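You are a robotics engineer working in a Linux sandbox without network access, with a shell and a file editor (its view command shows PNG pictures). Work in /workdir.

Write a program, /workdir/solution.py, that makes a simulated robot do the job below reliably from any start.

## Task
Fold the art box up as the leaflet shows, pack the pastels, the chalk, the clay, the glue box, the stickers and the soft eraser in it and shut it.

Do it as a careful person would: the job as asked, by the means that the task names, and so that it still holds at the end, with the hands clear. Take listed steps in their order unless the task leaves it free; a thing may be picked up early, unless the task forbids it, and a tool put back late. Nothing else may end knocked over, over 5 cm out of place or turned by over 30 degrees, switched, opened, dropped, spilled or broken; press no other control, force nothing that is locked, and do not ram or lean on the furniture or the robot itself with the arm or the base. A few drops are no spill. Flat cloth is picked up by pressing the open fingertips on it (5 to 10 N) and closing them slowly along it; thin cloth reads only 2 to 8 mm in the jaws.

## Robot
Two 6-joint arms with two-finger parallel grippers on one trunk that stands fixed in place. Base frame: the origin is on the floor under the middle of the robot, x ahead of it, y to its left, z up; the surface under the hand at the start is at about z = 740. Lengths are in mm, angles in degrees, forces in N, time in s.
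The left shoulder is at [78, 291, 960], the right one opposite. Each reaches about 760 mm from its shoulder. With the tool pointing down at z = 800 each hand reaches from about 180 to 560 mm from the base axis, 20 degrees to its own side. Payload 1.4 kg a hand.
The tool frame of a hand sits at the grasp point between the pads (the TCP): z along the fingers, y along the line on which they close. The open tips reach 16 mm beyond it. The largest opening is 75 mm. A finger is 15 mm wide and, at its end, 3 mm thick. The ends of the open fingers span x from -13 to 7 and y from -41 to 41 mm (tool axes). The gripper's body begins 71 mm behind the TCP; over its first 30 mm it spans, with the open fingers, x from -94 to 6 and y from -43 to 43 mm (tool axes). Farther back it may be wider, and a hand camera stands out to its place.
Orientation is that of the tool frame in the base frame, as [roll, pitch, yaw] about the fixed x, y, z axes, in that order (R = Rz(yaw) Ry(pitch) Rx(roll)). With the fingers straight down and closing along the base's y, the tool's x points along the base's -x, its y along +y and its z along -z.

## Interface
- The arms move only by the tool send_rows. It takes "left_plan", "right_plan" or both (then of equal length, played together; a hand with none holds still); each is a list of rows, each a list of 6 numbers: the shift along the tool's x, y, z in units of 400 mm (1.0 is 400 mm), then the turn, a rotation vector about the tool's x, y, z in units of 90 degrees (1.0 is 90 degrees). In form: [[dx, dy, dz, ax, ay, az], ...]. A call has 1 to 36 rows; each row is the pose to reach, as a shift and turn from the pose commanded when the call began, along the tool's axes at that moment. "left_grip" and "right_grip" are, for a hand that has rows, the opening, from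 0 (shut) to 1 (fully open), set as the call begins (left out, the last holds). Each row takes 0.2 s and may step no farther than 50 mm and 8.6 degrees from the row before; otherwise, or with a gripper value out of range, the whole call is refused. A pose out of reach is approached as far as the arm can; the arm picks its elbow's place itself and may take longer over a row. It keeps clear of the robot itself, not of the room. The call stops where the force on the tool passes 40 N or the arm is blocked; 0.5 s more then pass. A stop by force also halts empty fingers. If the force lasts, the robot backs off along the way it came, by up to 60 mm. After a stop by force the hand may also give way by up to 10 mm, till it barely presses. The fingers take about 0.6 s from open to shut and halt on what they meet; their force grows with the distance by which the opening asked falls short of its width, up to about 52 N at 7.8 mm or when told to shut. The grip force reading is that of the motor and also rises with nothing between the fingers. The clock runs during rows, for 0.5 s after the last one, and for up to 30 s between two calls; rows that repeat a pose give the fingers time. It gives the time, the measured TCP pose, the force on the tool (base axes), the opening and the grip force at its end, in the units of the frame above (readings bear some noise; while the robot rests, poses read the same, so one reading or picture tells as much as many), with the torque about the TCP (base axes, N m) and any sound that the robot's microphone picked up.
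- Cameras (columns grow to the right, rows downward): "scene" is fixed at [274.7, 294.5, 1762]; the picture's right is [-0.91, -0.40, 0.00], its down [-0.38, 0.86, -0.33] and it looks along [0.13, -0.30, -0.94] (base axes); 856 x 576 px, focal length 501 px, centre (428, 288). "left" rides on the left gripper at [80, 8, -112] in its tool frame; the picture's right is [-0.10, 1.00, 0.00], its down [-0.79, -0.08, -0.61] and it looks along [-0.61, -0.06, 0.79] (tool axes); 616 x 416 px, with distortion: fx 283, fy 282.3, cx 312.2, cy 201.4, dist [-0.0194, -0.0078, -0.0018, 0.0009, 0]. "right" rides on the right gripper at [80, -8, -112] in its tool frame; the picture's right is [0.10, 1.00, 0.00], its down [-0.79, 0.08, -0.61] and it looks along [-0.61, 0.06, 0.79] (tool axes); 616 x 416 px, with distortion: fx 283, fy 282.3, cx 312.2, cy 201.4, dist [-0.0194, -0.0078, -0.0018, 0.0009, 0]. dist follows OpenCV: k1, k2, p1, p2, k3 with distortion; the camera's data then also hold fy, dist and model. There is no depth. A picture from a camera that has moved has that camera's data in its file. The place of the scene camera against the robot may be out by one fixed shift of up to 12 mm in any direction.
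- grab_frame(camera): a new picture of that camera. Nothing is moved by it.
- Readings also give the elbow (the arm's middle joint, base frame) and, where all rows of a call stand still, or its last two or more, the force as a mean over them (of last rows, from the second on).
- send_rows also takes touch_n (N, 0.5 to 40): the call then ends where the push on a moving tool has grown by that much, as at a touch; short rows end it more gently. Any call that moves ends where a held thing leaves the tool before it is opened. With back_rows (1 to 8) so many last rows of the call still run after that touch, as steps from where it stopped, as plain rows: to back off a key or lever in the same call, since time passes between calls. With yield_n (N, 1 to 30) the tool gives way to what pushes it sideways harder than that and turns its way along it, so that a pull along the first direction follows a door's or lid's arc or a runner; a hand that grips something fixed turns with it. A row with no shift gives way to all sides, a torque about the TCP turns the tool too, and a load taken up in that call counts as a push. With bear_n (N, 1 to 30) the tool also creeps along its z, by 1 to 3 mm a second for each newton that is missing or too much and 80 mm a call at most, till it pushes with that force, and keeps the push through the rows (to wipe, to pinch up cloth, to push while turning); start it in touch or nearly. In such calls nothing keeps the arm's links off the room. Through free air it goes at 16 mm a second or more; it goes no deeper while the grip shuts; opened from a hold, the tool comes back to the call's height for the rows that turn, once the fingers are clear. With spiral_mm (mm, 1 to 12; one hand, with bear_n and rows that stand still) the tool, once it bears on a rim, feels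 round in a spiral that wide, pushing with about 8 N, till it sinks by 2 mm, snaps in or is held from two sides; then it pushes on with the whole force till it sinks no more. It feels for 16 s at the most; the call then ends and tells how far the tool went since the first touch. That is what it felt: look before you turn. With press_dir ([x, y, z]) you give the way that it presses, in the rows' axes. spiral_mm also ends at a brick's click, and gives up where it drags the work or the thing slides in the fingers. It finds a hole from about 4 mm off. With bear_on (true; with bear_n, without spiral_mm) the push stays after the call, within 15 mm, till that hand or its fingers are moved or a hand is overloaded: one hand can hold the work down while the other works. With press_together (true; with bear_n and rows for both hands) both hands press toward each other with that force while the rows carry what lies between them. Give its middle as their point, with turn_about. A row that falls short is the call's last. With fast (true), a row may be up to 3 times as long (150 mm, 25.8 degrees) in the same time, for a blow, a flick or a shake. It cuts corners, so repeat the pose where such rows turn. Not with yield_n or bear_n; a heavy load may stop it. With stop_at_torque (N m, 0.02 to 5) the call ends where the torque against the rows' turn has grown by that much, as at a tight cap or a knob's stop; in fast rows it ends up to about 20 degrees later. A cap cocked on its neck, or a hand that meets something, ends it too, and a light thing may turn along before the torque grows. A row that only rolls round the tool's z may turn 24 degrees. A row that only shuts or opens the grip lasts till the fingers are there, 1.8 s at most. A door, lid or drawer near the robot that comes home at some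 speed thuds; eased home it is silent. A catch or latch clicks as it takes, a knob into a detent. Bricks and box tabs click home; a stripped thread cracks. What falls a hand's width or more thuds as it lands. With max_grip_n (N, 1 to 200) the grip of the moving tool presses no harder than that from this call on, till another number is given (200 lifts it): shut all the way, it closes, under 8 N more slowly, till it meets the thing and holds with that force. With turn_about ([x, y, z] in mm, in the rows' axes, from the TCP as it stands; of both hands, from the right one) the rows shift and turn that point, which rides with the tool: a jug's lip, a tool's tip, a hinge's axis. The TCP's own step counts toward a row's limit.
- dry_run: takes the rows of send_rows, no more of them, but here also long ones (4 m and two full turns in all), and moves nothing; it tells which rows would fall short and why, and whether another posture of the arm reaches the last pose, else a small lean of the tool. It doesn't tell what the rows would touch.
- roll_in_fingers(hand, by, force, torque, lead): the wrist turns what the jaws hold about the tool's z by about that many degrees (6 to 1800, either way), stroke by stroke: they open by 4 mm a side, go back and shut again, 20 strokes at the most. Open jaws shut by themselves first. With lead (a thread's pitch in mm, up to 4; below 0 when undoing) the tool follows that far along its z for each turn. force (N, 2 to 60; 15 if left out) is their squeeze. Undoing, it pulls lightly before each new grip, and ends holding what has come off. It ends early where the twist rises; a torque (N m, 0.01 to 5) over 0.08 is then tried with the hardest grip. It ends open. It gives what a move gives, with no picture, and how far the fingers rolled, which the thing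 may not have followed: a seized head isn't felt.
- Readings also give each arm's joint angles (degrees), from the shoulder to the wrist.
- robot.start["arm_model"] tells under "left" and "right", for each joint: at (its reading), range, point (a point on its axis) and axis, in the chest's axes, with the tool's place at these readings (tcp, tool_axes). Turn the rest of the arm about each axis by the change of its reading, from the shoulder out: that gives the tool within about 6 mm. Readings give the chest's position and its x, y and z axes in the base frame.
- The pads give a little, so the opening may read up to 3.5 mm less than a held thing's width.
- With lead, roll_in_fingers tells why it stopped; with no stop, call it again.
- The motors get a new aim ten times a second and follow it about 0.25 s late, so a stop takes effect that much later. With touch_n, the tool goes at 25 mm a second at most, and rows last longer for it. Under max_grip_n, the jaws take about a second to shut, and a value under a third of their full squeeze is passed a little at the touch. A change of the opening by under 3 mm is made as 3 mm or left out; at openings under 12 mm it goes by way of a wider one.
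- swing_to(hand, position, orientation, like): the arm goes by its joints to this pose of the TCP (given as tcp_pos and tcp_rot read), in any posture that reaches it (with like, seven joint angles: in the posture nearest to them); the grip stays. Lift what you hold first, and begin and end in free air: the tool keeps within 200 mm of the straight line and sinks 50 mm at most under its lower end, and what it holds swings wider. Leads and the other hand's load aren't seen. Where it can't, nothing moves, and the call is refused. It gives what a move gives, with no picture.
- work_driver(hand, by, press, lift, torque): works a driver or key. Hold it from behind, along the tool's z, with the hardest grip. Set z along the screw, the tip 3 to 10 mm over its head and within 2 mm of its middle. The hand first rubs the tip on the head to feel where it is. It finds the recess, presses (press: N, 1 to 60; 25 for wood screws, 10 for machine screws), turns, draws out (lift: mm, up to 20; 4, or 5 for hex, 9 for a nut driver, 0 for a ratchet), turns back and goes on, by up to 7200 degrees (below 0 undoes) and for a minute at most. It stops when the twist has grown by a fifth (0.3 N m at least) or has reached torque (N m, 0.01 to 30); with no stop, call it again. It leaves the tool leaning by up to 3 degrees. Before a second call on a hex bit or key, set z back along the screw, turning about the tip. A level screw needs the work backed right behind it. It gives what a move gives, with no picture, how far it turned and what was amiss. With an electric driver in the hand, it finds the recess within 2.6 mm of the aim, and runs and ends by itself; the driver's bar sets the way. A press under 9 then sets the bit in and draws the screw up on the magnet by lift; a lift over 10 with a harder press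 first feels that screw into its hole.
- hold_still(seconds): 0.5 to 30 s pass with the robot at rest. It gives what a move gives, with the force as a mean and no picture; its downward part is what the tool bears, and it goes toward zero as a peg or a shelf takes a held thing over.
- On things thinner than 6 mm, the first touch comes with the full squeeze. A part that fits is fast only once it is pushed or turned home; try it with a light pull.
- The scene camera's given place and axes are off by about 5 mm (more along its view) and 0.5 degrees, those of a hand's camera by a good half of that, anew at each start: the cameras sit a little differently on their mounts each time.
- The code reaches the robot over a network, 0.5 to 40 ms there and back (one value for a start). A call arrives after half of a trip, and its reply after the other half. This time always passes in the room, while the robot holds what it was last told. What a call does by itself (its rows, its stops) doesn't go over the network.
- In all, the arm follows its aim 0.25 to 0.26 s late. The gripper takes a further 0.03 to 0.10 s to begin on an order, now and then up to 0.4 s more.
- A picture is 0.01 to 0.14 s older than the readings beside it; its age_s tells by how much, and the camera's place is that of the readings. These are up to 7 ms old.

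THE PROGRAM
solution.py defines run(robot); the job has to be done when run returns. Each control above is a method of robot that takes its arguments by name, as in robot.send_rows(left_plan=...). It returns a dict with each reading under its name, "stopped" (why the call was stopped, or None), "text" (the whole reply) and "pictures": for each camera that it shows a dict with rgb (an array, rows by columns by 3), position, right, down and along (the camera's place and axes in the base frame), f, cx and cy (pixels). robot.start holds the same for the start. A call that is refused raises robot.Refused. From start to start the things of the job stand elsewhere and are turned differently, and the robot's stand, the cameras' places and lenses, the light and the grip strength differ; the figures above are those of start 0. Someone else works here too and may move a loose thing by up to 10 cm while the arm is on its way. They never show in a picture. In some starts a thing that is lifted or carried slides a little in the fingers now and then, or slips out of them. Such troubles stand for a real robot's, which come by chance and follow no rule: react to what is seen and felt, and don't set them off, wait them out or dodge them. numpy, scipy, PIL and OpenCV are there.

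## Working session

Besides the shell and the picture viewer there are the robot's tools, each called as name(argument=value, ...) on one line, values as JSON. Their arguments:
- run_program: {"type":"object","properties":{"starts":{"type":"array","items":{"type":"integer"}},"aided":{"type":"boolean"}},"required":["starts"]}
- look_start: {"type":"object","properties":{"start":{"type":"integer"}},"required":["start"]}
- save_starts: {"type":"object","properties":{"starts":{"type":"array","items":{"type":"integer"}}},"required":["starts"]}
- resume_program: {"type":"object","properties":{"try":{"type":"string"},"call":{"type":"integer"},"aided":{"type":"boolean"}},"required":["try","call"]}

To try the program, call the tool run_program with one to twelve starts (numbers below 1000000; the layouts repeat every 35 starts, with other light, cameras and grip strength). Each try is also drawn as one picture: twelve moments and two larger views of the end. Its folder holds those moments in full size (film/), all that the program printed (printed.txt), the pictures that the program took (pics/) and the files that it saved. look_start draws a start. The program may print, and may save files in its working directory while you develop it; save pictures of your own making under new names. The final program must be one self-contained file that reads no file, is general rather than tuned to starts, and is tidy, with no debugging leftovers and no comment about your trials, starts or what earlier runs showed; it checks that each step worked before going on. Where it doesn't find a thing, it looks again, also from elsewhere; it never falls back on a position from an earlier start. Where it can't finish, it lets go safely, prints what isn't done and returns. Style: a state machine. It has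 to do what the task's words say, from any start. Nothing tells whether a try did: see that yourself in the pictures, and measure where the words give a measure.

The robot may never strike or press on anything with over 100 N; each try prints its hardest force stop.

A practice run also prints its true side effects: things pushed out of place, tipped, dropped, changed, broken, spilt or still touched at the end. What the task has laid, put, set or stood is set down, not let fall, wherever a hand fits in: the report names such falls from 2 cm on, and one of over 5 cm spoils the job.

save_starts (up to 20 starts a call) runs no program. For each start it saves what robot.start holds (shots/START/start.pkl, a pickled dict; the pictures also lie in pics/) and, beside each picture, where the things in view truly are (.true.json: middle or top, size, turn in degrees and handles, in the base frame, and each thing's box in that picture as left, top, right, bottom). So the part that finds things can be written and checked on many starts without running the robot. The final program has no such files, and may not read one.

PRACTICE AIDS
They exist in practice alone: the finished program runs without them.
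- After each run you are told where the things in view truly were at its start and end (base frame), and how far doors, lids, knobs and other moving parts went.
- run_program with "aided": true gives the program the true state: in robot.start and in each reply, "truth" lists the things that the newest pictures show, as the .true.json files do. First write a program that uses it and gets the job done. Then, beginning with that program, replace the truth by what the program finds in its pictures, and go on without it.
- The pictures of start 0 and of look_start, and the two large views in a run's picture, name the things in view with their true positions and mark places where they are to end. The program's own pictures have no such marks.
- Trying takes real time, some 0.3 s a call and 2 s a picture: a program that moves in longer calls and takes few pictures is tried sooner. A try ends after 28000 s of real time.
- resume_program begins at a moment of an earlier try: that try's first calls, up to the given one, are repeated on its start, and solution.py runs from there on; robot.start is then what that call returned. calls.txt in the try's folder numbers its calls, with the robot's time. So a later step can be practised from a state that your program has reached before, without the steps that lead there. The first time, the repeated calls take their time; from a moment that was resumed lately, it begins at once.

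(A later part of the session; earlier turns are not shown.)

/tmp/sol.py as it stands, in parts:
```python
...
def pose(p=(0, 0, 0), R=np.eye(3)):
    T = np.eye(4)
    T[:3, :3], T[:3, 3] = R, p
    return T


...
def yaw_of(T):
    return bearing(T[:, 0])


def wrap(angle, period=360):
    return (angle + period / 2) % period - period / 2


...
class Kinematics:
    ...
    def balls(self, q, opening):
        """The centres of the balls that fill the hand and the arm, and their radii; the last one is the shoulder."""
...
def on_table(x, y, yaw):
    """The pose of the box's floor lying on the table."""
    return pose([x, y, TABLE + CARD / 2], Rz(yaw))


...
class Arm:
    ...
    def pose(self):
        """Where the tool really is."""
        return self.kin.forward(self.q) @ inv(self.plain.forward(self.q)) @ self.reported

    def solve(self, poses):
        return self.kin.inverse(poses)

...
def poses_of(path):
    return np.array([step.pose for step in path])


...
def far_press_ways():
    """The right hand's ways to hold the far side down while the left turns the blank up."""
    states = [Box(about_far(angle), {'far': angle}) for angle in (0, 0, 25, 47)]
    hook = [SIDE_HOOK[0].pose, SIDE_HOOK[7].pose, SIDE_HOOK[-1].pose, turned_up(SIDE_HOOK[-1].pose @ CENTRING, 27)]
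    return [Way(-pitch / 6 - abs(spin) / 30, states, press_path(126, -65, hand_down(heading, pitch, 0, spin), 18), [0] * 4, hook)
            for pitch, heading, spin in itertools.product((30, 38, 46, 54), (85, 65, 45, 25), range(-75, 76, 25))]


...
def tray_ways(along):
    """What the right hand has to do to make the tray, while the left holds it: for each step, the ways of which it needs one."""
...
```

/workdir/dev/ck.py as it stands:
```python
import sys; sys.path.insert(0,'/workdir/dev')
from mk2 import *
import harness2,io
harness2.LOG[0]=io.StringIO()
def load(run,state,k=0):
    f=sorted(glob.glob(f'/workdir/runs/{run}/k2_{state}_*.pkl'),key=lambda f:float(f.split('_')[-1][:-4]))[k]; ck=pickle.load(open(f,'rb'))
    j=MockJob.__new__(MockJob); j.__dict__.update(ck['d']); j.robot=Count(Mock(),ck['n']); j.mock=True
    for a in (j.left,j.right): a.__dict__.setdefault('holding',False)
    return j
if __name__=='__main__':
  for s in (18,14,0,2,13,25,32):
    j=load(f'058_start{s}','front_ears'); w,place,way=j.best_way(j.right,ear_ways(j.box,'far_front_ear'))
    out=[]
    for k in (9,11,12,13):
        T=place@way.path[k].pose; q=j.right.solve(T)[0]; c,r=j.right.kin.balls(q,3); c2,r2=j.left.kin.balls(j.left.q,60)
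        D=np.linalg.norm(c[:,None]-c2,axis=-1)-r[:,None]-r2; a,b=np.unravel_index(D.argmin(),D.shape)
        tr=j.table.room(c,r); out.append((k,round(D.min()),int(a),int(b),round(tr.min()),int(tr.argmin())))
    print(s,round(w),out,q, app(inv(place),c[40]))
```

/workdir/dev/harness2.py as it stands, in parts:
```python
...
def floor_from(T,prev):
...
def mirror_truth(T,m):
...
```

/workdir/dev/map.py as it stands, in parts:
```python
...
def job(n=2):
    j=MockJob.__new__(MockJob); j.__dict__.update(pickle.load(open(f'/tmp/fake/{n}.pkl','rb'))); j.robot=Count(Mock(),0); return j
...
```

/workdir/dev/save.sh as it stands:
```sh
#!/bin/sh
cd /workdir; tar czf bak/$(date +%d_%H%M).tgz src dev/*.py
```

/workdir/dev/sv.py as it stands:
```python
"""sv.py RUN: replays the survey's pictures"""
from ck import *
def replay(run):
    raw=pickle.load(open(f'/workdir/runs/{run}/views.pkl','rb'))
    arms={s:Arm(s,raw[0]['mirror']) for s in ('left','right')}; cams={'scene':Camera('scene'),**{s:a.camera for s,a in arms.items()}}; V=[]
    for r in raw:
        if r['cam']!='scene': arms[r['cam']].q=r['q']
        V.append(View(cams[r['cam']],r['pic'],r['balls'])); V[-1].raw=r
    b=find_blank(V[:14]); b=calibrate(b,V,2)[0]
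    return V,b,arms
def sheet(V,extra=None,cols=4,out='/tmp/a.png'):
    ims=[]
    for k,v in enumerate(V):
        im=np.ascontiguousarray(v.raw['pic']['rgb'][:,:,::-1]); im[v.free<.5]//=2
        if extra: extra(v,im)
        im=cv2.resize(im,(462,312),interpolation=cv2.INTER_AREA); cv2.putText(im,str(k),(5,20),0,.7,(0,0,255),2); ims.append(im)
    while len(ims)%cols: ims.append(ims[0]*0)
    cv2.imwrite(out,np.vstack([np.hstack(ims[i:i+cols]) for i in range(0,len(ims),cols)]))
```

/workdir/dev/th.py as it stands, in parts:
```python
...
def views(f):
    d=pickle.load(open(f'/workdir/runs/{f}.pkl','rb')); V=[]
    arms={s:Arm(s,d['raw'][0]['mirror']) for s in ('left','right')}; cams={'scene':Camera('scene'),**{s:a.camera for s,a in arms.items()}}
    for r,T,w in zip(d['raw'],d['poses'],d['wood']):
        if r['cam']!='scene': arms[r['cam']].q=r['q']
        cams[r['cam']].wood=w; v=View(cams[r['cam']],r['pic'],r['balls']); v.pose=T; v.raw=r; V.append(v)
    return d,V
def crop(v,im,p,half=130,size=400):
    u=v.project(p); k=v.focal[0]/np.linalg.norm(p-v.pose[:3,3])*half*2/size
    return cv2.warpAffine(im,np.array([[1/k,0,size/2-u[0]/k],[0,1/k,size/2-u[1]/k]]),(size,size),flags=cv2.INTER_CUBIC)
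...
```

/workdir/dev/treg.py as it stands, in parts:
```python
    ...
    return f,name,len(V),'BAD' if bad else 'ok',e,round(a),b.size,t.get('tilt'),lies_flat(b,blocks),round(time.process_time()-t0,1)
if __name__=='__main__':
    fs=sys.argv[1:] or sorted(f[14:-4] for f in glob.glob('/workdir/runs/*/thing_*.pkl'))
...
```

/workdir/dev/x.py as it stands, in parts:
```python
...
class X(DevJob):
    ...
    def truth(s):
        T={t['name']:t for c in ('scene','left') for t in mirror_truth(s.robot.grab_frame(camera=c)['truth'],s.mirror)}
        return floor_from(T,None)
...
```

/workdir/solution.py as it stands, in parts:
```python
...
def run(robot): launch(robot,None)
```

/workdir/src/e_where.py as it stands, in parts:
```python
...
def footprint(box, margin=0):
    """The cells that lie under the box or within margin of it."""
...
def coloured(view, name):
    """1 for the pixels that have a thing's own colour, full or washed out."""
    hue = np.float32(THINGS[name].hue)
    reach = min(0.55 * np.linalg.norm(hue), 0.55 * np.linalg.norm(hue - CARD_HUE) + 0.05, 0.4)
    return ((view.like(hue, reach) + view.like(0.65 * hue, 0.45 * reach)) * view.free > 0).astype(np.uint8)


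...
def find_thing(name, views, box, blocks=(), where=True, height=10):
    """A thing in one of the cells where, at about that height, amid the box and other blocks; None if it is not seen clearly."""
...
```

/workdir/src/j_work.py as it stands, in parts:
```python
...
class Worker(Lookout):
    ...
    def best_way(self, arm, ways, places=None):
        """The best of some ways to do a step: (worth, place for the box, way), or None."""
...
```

```bash
cd /workdir/dev; time python3 treg.py; python3 th.py 062_start8/thing_440 062_start8/thing_578 062_start8/thing_095 | cut -c1-250
```

```text
046_start12/thing_302 pastels 2 NONE [414. -60. 775.]
046_start12/thing_319 chalk 2 BAD [ 2.  10.6 13. ] 3 (85, 36, 21) 28 True 0.1
049_start1/thing_313 pastels 2 NONE [401. 381. 748.]
049_start1/thing_334 pastels 2 NONE [390. -72. 751.]
049_start1/thing_373 chalk 2 NONE [674. 282. 750.]
053_start1/thing_388 chalk 2 BAD [-3.5  3.9 10.5] 3 (85, 36, 21) 0 False 0.1
053_start1/thing_406 clay 2 BAD [ 8.4  1.6 -0.2] -1 (75, 30, 18) 0 True 0.2
053_start1/thing_427 glue box 2 BAD [-0.5  9.4 -0.2] 0 (72, 40, 20) 0 True 0.1
058_start0/thing_083 chalk 2 NONE [389. 190. 750.]
058_start0/thing_343 pastels 2 NONE [437. -23. 751.]
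058_start0/thing_380 clay 2 NONE [429. -88. 752.]
058_start0/thing_438 soft eraser 2 BAD [-3.4  8.   9. ] -2 (60, 26, 16) 0 False 0.2
058_start13/thing_398 clay 2 NONE [ 437. -112.  752.]
058_start14/thing_311 pastels 2 NONE [412. -24. 751.]
058_start14/thing_348 clay 2 NONE [406. -88. 752.]
058_start14/thing_368 glue box 2 BAD [ 0.   9.  -0.2] 1 (72, 40, 20) 0 True 0.1
058_start2/thing_351 clay 2 BAD [11.8 -4.1 -0.2] 0 (75, 30, 18) 0 True 0.2
058_start25/thing_325 pastels 2 NONE [369. -94. 751.]
058_start25/thing_362 clay 2 NONE [ 356. -157.  752.]
058_start30/thing_340 clay 2 BAD [ 7.5 -6.4  0. ] 1 (75, 30, 18) 0 True 0.1
058_start30/thing_377 clay 2 NONE [401. -92. 752.]
058_start30/thing_407 clay 2 NONE [401. -92. 752.]
058_start30/thing_439 clay 2 NONE [401. -92. 752.]
058_start30/thing_466 clay 2 NONE [401. -92. 752.]
058_start30/thing_499 clay 2 NONE [401. -92. 752.]
058_start30/thing_577 clay 2 NONE [401. -92. 752.]
058_start30/thing_610 clay 2 NONE [401. -92. 752.]
058_start30/thing_637 clay 2 NONE [401. -92. 752.]
058_start30/thing_664 clay 2 NONE [401. -92. 752.]
058_start30/thing_691 clay 2 NONE [401. -92. 752.]
058_start30/thing_718 clay 2 NONE [401. -92. 752.]
058_start30/thing_750 clay 2 NONE [401. -92. 752.]
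058_start30/thing_782 clay 2 NONE [401. -92. 752.]
058_start30/thing_809 clay 2 NONE [401. -92. 752.]
058_start30/thing_842 clay 2 NONE [401. -92. 752.]
058_start30/thing_874 clay 2 NONE [401. -92. 752.]
058_start30/thing_901 clay 2 NONE [401. -92. 752.]
058_start30/thing_934 clay 2 NONE [401. -92. 752.]
058_start30/thing_961 clay 2 NONE [401. -92. 752.]
058_start32/thing_384 chalk 2 NONE [364. -60. 770.]
058_start32/thing_422 clay 2 NONE [ 345. -128.  752.]
062_start1/thing_430 stickers 2 BAD [-1.9  7.9  0. ] 2 (50, 50, 20) 0 True 0.2
062_start11/thing_629 soft eraser 2 BAD [  1.4   1.8 -10. ] -13 (60, 26, 16) 22 True 0.2
062_start19/thing_462 soft eraser 3 NONE [ 621. -387.  748.]
062_start19/thing_508 soft eraser 3 NONE [ 619. -386.  748.]
062_start21/thing_420 glue box 2 NONE [417. -29. 753.]
062_start33/thing_335 pastels 2 NONE [330.  -5. 751.]
062_start33/thing_421 stickers 2 NONE [435. -38. 753.]
062_start34/thing_388 chalk 2 NONE [406.  -2. 770.]
062_start34/thing_406 clay 2 BAD [ 9.5 -1.1 -0.2] -1 (75, 30, 18) 0 True 0.2
062_start34/thing_427 glue box 2 NONE [493. -31. 753.]
062_start8/thing_095 soft eraser 3 BAD [ 3.1 -1.6  0. ] 12 (60, 26, 16) 0 True 0.1
062_start8/thing_440 pastels 2 NONE [334. -15. 751.]
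062_start8/thing_534 stickers 2 NONE [511. 400. 750.]
062_start8/thing_578 soft eraser 2 NONE [412.  16. 781.]
062_start8/thing_582 soft eraser 2 BAD [  2.4  -7.3 -10. ] 0 (60, 26, 16) 19 True 0.2
062_start8/thing_590 soft eraser 2 ok [ 0.6 -4.6 -3. ] 1 (60, 26, 16) 19 False 0.2
062_start8/thing_598 soft eraser 2 ok [ 1.8 -3.  -3. ] 1 (60, 26, 16) 19 False 0.2
062_start8/thing_606 soft eraser 2 BAD [  1.4  -8.3 -10. ] 0 (60, 26, 16) 19 True 0.2
062_start8/thing_614 soft eraser 2 ok [ 1.  -5.3 -3. ] 1 (60, 26, 16) 19 False 0.2
062_start8/thing_623 soft eraser 2 ok [ 1.  -4.1 -3. ] 1 (60, 26, 16) 19 False 0.2
062_start8/thing_642 soft eraser 2 BAD [  1.5  -7.4 -10. ] 0 (60, 26, 16) 19 True 0.2
062_start8/thing_651 soft eraser 2 ok [ 1.3 -3.4 -3. ] 1 (60, 26, 16) 19 False 0.2
062_start8/thing_659 soft eraser 2 BAD [  1.4  -8.  -10. ] 0 (60, 26, 16) 19 True 0.2
062_start8/thing_668 soft eraser 2 ok [ 1. -4. -3.] 1 (60, 26, 16) 19 False 0.2
062_start8/thing_676 soft eraser 2 ok [ 0.4 -4.6 -3. ] 1 (60, 26, 16) 19 False 0.2
062_start8/thing_684 soft eraser 2 BAD [  2.2  -5.7 -10. ] 1 (60, 26, 16) 19 True 0.2
062_start8/thing_692 soft eraser 2 ok [ 1.3 -3.4 -3. ] 1 (60, 26, 16) 19 False 0.2
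062_start9/thing_366 chalk 2 NONE [357.  -7. 770.]
062_start9/thing_413 clay 3 NONE [524. 416. 749.]
062_start9/thing_495 soft eraser 2 NONE [360. -78. 769.]
238 of 301 ok; mean [0.9 0.5 0.  0.2] sd [1.8 2.5 0.6 1. ] cpu 0.11512605042016806 0.3
062_start8/thing_440 pastels 2 {'name': 'pastels', 'centre': [334.0, -15.0, 751.0], 'size': [92.0, 54.0, 17.0], 'yaw': -171.0, 'tilt': 0, 'foot_top_z': [743.0, 760.0]}
062_start8/thing_578 soft eraser 2 {'name': 'soft eraser', 'centre': [412.0, 16.0, 781.0], 'size': [60.0, 26.0, 16.0], 'yaw': 107.0, 'tilt': 19, 'foot_top_z': [763.0, 799.0]}
062_start8/thing_095 soft eraser 3 {'name': 'soft eraser', 'centre': [528.0, 398.0, 768.0], 'size': [60.0, 26.0, 16.0], 'yaw': -161.0, 'tilt': 0, 'foot_top_z': [760.0, 776.0]}
real	0m20.807s
user	0m38.216s
sys	0m1.150s
```

View /tmp/a.png

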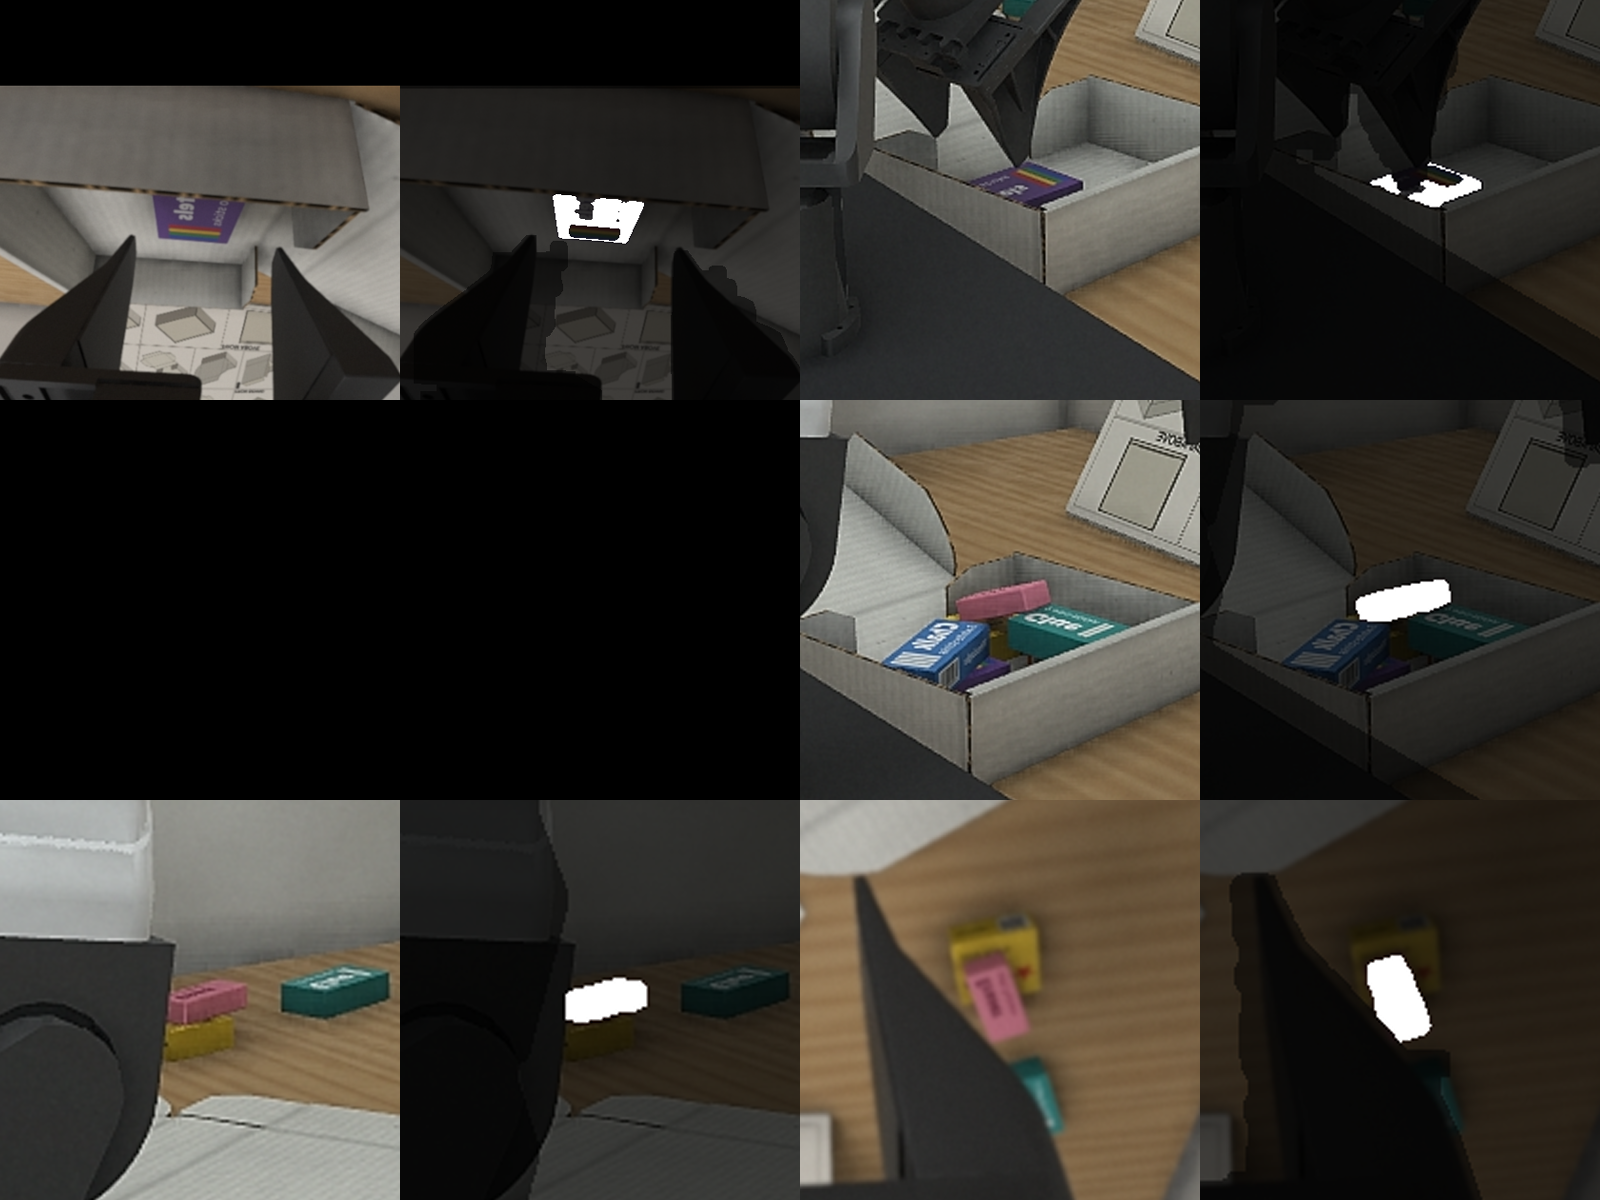

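```bash
cd /workdir/dev; python3 - <<'E'
from th import *
rows=[]
for f in "049_start1/thing_313 058_start0/thing_083 062_start19/thing_462 062_start8/thing_534 062_start9/thing_413 049_start1/thing_373".split():
    d,V=views(f); t={t['name']:t for v in V for t in v.raw['truth']}[d['name']]; row=[]
    for v in (V+V)[:3]:
        im=np.ascontiguousarray(v.raw['pic']['rgb'][:,:,::-1]); m=coloured(v,d['name']); im2=im//2; im2[m>0]=255; im2[v.free<.5]//=3
        row+=[crop(v,i,np.array(t['centre']),100,230) for i in (im,im2)]
    rows.append(np.hstack(row))
cv2.imwrite('/tmp/a.png',np.vstack(rows))
E
```

```text
(no output)
```

View /tmp/a.png

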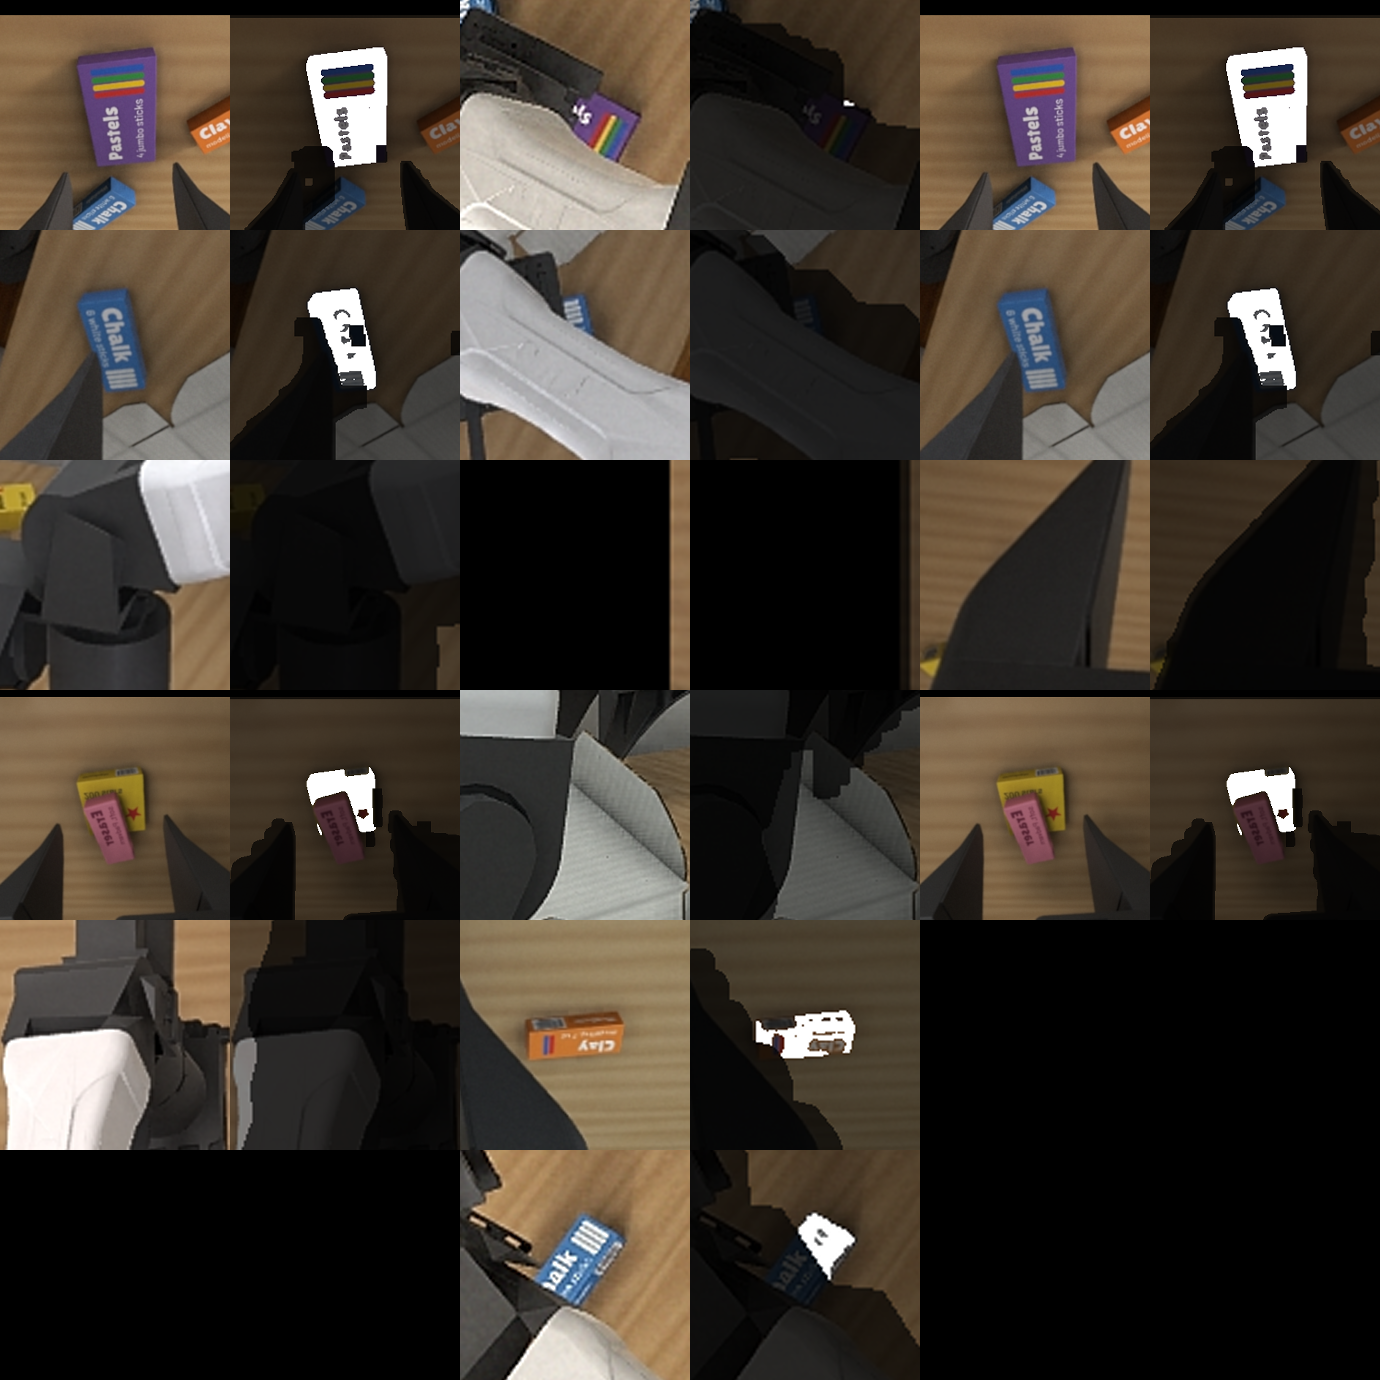

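```bash
cd /workdir/dev; cat > tb2.py <<'E'
from sv import *
import multiprocessing
def one(run):
    try: V,b,arms=replay(run)
    except Exception as e: return run,repr(e)
    T={t['name']:t for t in mirror_truth(list(shots.truth(int(run.split('start')[1])%35).values()),V[0].raw['mirror'])}; sh=b.floor@inv(floor_from(T,None))
    th={n:find_thing(n,V,b,where=~footprint(b)) for n in THINGS}
    return run,[(n[:4],x and n in T and (*(x.pose[:3,3]-app(sh,T[n]['centre'])).round().astype(int).tolist(),round(wrap(yaw_of(x.pose)-T[n]['yaw'],90 if n=='stickers' else 180)))) for n,x in th.items()]
if __name__=='__main__':
  with multiprocessing.Pool(2) as p:
    for r in p.imap(one,sys.argv[1:]): print(*r,flush=True)
E
time python3 tb2.py $(ls /tmp/sv | sed 's/.pkl//')
```

```text
058_start0 [('past', (1, 1, 0, 0)), ('glue', (2, -1, 0, 2)), ('stic', (1, 1, 0, 1)), ('chal', (0, 1, 0, 0)), ('clay', (1, 0, 0, 1)), ('soft', (-1, 1, 0, 1))]
058_start13 [('past', (3, 1, 0, 1)), ('glue', (-1, -2, 0, 2)), ('stic', (-2, 0, 0, 0)), ('chal', (1, 1, 0, 1)), ('clay', (2, -1, 0, 1)), ('soft', (-1, 0, 0, 1))]
058_start14 [('past', (0, 1, 0, 1)), ('glue', (1, 1, 0, -1)), ('stic', (0, 1, 0, 1)), ('chal', (-1, 0, 0, 1)), ('clay', (0, 0, 0, 2)), ('soft', (0, 1, 0, -1))]
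058_start18 [('past', (0, 0, 0, -1)), ('glue', (2, 1, 0, 2)), ('stic', (0, 1, 0, 0)), ('chal', (-1, 1, 0, 2)), ('clay', (-1, 0, 0, -2)), ('soft', (1, 1, 0, -1))]
058_start2 [('past', (-1, 0, 0, -1)), ('glue', (1, 0, 0, -1)), ('stic', (1, -1, 0, 1)), ('chal', (0, 1, 0, -3)), ('clay', (-1, 1, 0, -6)), ('soft', (1, 0, 0, 1))]
058_start22 [('past', (1, 1, 0, 0)), ('glue', (-1, 0, 0, 4)), ('stic', (0, 0, 0, 1)), ('chal', (2, 0, 0, 1)), ('clay', (1, 0, 0, 1)), ('soft', (-1, 0, 0, 1))]
058_start25 [('past', (1, 1, 0, 0)), ('glue', (1, 0, 0, -1)), ('stic', (0, 0, 0, 0)), ('chal', (1, 0, 0, -2)), ('clay', (1, 1, 0, 0)), ('soft', (0, 0, 0, -1))]
058_start3 [('past', (-1, -1, 0, 0)), ('glue', (0, 0, 0, 0)), ('stic', (2, 0, 0, 0)), ('chal', (0, 1, 0, -1)), ('clay', (0, 0, 0, 0)), ('soft', (1, 1, 0, 1))]
058_start30 [('past', (-1, 1, 0, 0)), ('glue', (3, 2, 0, 0)), ('stic', (1, -1, 0, -1)), ('chal', (2, -2, 0, -5)), ('clay', (2, -1, 0, 4)), ('soft', (3, 2, 0, 0))]
058_start32 [('past', (-1, 0, 0, -1)), ('glue', (2, 0, 0, 3)), ('stic', (0, 0, 0, 1)), ('chal', (0, 3, 0, 4)), ('clay', (-1, -1, 0, 2)), ('soft', (0, 1, 0, 1))]
058_start5 [('past', (2, 0, 0, 1)), ('glue', (0, -1, 0, 3)), ('stic', (-1, 0, 0, 3)), ('chal', (0, 0, 0, -1)), ('clay', (1, 0, 0, -4)), ('soft', (-1, 0, 0, -2))]
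058_start6 [('past', (1, 1, 0, 0)), ('glue', (0, 0, 0, -3)), ('stic', (-1, -2, 0, 1)), ('chal', (1, 0, 0, -1)), ('clay', (0, 0, 0, 1)), ('soft', (0, 1, 0, 0))]
060_start0 [('past', (1, 1, 0, 0)), ('glue', (2, -1, 0, 2)), ('stic', (0, 1, 0, 1)), ('chal', (1, 1, 0, 0)), ('clay', (1, 0, 0, 1)), ('soft', (-1, 1, 0, 1))]
060_start10 [('past', (2, 1, 0, 1)), ('glue', (-1, 1, 0, 1)), ('stic', (-1, 0, 0, 0)), ('chal', (4, -1, 0, 2)), ('clay', (3, 0, 0, 1)), ('soft', (0, -1, 0, 0))]
060_start3 [('past', (-1, -1, 0, 1)), ('glue', (0, 0, 0, 0)), ('stic', (2, 0, 0, 0)), ('chal', (0, 1, 0, -1)), ('clay', (1, 0, 0, 0)), ('soft', (1, 1, 0, -1))]
060_start33 [('past', (-2, 1, 0, -1)), ('glue', (1, -1, 0, 0)), ('stic', (0, 0, 0, 2)), ('chal', (-1, 0, 0, 0)), ('clay', (0, 1, 0, -1)), ('soft', (1, 0, 0, 3))]
062_start1 [('past', (1, 2, 0, 0)), ('glue', (0, 1, 0, 0)), ('stic', (0, 0, 0, 0)), ('chal', (1, 1, 0, 2)), ('clay', (1, 1, 0, 1)), ('soft', (0, 1, 0, -2))]
062_start11 [('past', (-3, 1, 0, 0)), ('glue', (3, -1, 0, -3)), ('stic', (2, 1, 0, -1)), ('chal', (-3, 1, 0, 1)), ('clay', (-2, 2, 0, 3)), ('soft', (2, 2, 0, 1))]
062_start16 [('past', (0, 0, 0, 0)), ('glue', (0, -3, 0, -6)), ('stic', (0, -1, 0, 1)), ('chal', (1, 1, 0, -1)), ('clay', (1, -2, 0, 2)), ('soft', (0, 0, 0, 0))]
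062_start19 [('past', (0, 0, 0, 1)), ('glue', (-2, 1, 0, -2)), ('stic', (-1, 2, 0, 4)), ('chal', (1, 1, 0, 0)), ('clay', (0, 1, 0, 0)), ('soft', (0, 0, 0, 0))]
062_start21 [('past', (0, 1, 0, 4)), ('glue', (1, 0, 0, 0)), ('stic', (0, 0, 0, 1)), ('chal', (1, 1, 0, 0)), ('clay', (0, 0, 0, 1)), ('soft', (1, 1, 0, 1))]
062_start24 [('past', (1, 0, 0, 0)), ('glue', (0, 1, 0, -1)), ('stic', (2, 0, 0, 0)), ('chal', (1, 2, 0, -4)), ('clay', (1, 0, 0, 0)), ('soft', (1, 1, 0, 4))]
062_start30 [('past', (-1, 0, 0, 0)), ('glue', (3, 1, 0, 1)), ('stic', (1, -1, 0, 1)), ('chal', (1, -2, 0, -5)), ('clay', (2, -2, 0, 4)), ('soft', (3, 1, 0, -1))]
062_start33 [('past', (-2, 1, 0, 0)), ('glue', (1, -1, 0, 0)), ('stic', (0, 0, 0, 1)), ('chal', (-1, 0, 0, 0)), ('clay', (0, 1, 0, -1)), ('soft', (1, 0, 0, 2))]
062_start34 [('past', (1, 1, 0, -2)), ('glue', (1, 0, 0, 1)), ('stic', (1, 1, 0, 0)), ('chal', (-2, -1, 0, 4)), ('clay', (-1, 0, 0, -3)), ('soft', (1, 1, 0, 0))]
062_start5 [('past', (2, 0, 0, 1)), ('glue', (-1, 0, 0, 0)), ('stic', (-1, 0, 0, 3)), ('chal', (0, 0, 0, -1)), ('clay', (1, 0, 0, -4)), ('soft', (-1, 1, 0, -2))]
062_start8 [('past', (0, 2, 0, 1)), ('glue', (0, 1, 0, 10)), ('stic', (-1, 2, 0, -2)), ('chal', (1, 2, 0, 2)), ('clay', (0, 2, 0, -2)), ('soft', (-1, -1, 0, 3))]
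062_start9 [('past', (0, 2, 0, 0)), ('glue', (1, 0, 0, 1)), ('stic', (1, 1, 0, 3)), ('chal', (0, 3, 0, 6)), ('clay', (0, 0, 0, 1)), ('soft', (1, 1, 0, -3))]
real	5m5.525s
user	9m30.364s
sys	0m35.114s
```

```bash
cd /workdir; cat solution.py; sh dev/save.sh; cat dev/fake.py dev/map.py; pgrep -af python | head
```

```text
import sys; sys.path.insert(0,'/workdir/dev')
from harness2 import *
def run(robot): launch(robot,None)
"""a survey checkpoint for every layout from its start pictures and the truth -> /tmp/fake/S.pkl"""
from mk2 import *
os.makedirs('/tmp/fake',exist_ok=True)
FE=Table.front_edge
for n in map(int,sys.argv[1:]):
    m=Mock(); m.start=shots.start(n); T=shots.truth(n); j=MockJob.__new__(MockJob); j.mock=True; Body.__init__(j,m)
    if cos(T['art box']['yaw'])<0: j.reset(-1)
    T={t['name']:t for t in mirror_truth(list(T.values()),j.mirror)}; box=Box(floor_from(T,None))
    balls=[np.concatenate(p) for p in zip(*[a.kin.balls(a.q,a.opening) for a in (j.left,j.right)])]
    V=[View(c,m.start['pictures'][c.name] if j.mirror==1 else reflected(m.start['pictures'][c.name]),balls) for c in (j.scene,j.left.camera,j.right.camera)]
    for v in V:
        if v.camera.arm: v.pose=v.pose@swivel(box,v,8)[0]
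        refine(box,[v],{},(20,14,9,6,4,2),np.repeat([8,3] if v.camera.arm else [8,.5],3),outline=True)
        f,c=support(box,[v]); v.good=not v.camera.arm or f>max(25,.6*c)
    for k in THINGS:
        if k in T: j.blocks[k]=Block(pose([*T[k]['centre'][:2],740+THINGS[k].size[2]/2],Rz(T[k]['yaw'])),THINGS[k].size)
    if n not in (4,7):
        def fe(votes,blank):
            near=(np.linalg.norm(GRID-blank.floor[:2,3],axis=-1)<520)&(votes!=0)
            sc={e:votes[near][GRID[near][:,0]>e].sum()-votes[near][GRID[near][:,0]<=e].sum() for e in (205,255,305,355)}
            return pose([max(sc,key=sc.get),0,740])
        Table.front_edge=staticmethod(fe)
    else: Table.front_edge=staticmethod(FE)
    j.box=box; j.table=Table([v for v in V if v.good],box,list(j.blocks.values())); j.blocks['table']=j.table
    for a in (j.left,j.right): a.command=a.goal=pose([330,-300*a.kin.sign,960],FRONT_GRIP); a.q=a.kin.inverse(a.goal)[0]; a.reported=a.plain.forward(a.q); a.adrift=False
    print(n,[k for k in THINGS if k not in T],box.floor[:2,3].round(),round(yaw_of(box.floor)),j.table.pose[:2,3].round(),round(yaw_of(j.table.pose)),[(w[:2].round(1).tolist(),round(e)) for w,e in j.table.walls])
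    pickle.dump({k:v for k,v in j.__dict__.items() if k!='robot'},open(f'/tmp/fake/{n}.pkl','wb'))
from ck import *
def job(n=2):
    j=MockJob.__new__(MockJob); j.__dict__.update(pickle.load(open(f'/tmp/fake/{n}.pkl','rb'))); j.robot=Count(Mock(),0); return j
if __name__=='__main__':
    j=job(); j.blocks={}
    grip=pinch(24,-80+15+0,-28,-1)
    for yaw in (-30,-20,-10,0):
        for x in (370,385,400,415,430,445):
            row=[]
            for y in (-160,-100,-40,20):
                P=on_table(x,y,yaw); j.box=Box(P)
                h=j.best_way(j.right,far_press_ways(-1))
                g=pinch(24,-80-app(h[2].path[-1].pose,TIP)[1] if h else -15,-28,-1)
                m=j.margin(j.left,carry_path(g,P,P@pose([-9,0,0])),20,skip=[*PANELS,'partner'])
                t=[j.best_way(j.right,w,[(0,P)]) for w in tray_ways(30)]
                row.append(f"h{h[0] if h else -99:4.0f} c{m.min():4.0f}@{m.argmin():2d} t"+''.join('.' if a is None else '%x'%int(min(a[0]-a[2].worth,15)) for a in t))
            print(yaw,x,' | '.join(row),flush=True)
```

```bash
cd /workdir/dev; cat > /tmp/t.py <<'E'
import sys; sys.path.insert(0,'/workdir/dev')
from map import *
j=job(2); j.blocks={}
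for P in (WORK_PLACE,on_table(430,-100,-25),on_table(445,-130,-35),on_table(400,0,-15)):
  j.box=Box(P)
  for o in (0,40,60,75):
    j.left.opening=o
    t=[j.best_way(j.right,w,[(0,P)]) for w in tray_ways(30)]
    h=j.best_way(j.right,far_press_ways())
    print(P[:2,3],o,[None if a is None else round(a[0]-a[2].worth,1) for a in t],h and round(h[0]-h[2].worth,1))
# which step and balls are closest
P=WORK_PLACE; ql=j.left.solve(P@FLOOR_PRESS[-1].pose)[0]
for o in (60,75):
  c2,r2=j.left.kin.balls(ql,o)
  for i,ways in enumerate(tray_ways(30)[:4]):
    way=ways[0]; q=j.right.solve(P@poses_of(way.path))[0]; c,r=j.right.kin.balls(q,40)
    D=np.linalg.norm(c[:,:,None]-c2,axis=-1)-r[:,None]-r2; k,a,b=np.unravel_index(D.argmin(),D.shape); print(o,i,'step',k,'of',len(q),'balls',a,b,round(D.min(),1),r[a],r2[b])
E
python3 /tmp/t.py
```

```text
[408. -50.] 0 [np.float64(4.8), None, np.int64(12), np.int64(12), np.float64(12.0), np.float64(12.0), np.float64(12.0), np.float64(12.0)] 12.0
[408. -50.] 40 [None, np.float64(4.5), np.int64(12), np.int64(12), np.float64(12.0), np.float64(12.0), np.float64(12.0), np.float64(12.0)] 12.0
[408. -50.] 60 [None, np.float64(4.5), np.int64(12), np.int64(12), np.float64(12.0), np.float64(12.0), np.float64(12.0), np.float64(12.0)] 12.0
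[408. -50.] 75 [np.float64(2.4), np.float64(4.5), np.int64(12), np.int64(12), np.float64(12.0), np.float64(12.0), np.float64(12.0), np.float64(12.0)] 12.0
[ 430. -100.] 0 [np.float64(4.8), None, np.int64(12), np.int64(12), np.float64(12.0), np.float64(12.0), np.float64(12.0), np.float64(12.0)] 12.0
[ 430. -100.] 40 [None, np.float64(4.5), np.int64(12), np.int64(12), np.float64(12.0), np.float64(12.0), np.float64(12.0), np.float64(12.0)] 12.0
[ 430. -100.] 60 [None, np.float64(4.5), np.int64(12), np.int64(12), np.float64(12.0), np.float64(12.0), np.float64(12.0), np.float64(12.0)] 12.0
[ 430. -100.] 75 [np.float64(2.4), np.float64(4.5), np.int64(12), np.int64(12), np.float64(12.0), np.float64(12.0), np.float64(12.0), np.float64(12.0)] 12.0
[ 445. -130.] 0 [np.float64(4.8), None, np.float64(8.1), np.float64(8.1), np.float64(8.1), np.float64(8.1), np.float64(8.1), np.float64(8.1)] 12.0
[ 445. -130.] 40 [None, np.float64(4.5), np.float64(8.1), np.float64(8.1), np.float64(8.1), np.float64(8.1), np.float64(8.1), np.float64(8.1)] 12.0
[ 445. -130.] 60 [None, np.float64(4.5), np.float64(8.1), np.float64(8.1), np.float64(8.1), np.float64(8.1), np.float64(8.1), np.float64(8.1)] 12.0
[ 445. -130.] 75 [np.float64(2.4), np.float64(4.5), np.float64(8.1), np.float64(8.1), np.float64(8.1), np.float64(8.1), np.float64(8.1), np.float64(8.1)] 12.0
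[400.   0.] 0 [np.float64(2.9), None, np.int64(12), np.int64(12), np.float64(12.0), np.float64(12.0), np.float64(12.0), np.float64(12.0)] 12.0
[400.   0.] 40 [None, np.float64(4.5), np.int64(12), np.int64(12), np.float64(12.0), np.float64(12.0), np.float64(12.0), np.float64(12.0)] 12.0
[400.   0.] 60 [None, np.float64(4.5), np.int64(12), np.int64(12), np.float64(12.0), np.float64(12.0), np.float64(12.0), np.float64(12.0)] 12.0
[400.   0.] 75 [np.float64(2.4), np.float64(4.5), np.int64(12), np.int64(12), np.float64(12.0), np.float64(12.0), np.float64(12.0), np.float64(12.0)] 12.0
60 0 step 20 of 28 balls 27 27 9.2 11.0 11.0
60 1 step 10 of 18 balls 27 13 15.4 11.0 11.0
60 2 step 15 of 18 balls 36 27 54.4 20.0 11.0
60 3 step 12 of 13 balls 26 27 67.9 14.0 11.0
75 0 step 19 of 28 balls 27 27 11.9 11.0 11.0
75 1 step 10 of 18 balls 27 13 14.8 11.0 11.0
75 2 step 15 of 18 balls 49 27 55.0 38.0 11.0
75 3 step 12 of 13 balls 26 27 66.7 14.0 11.0
```

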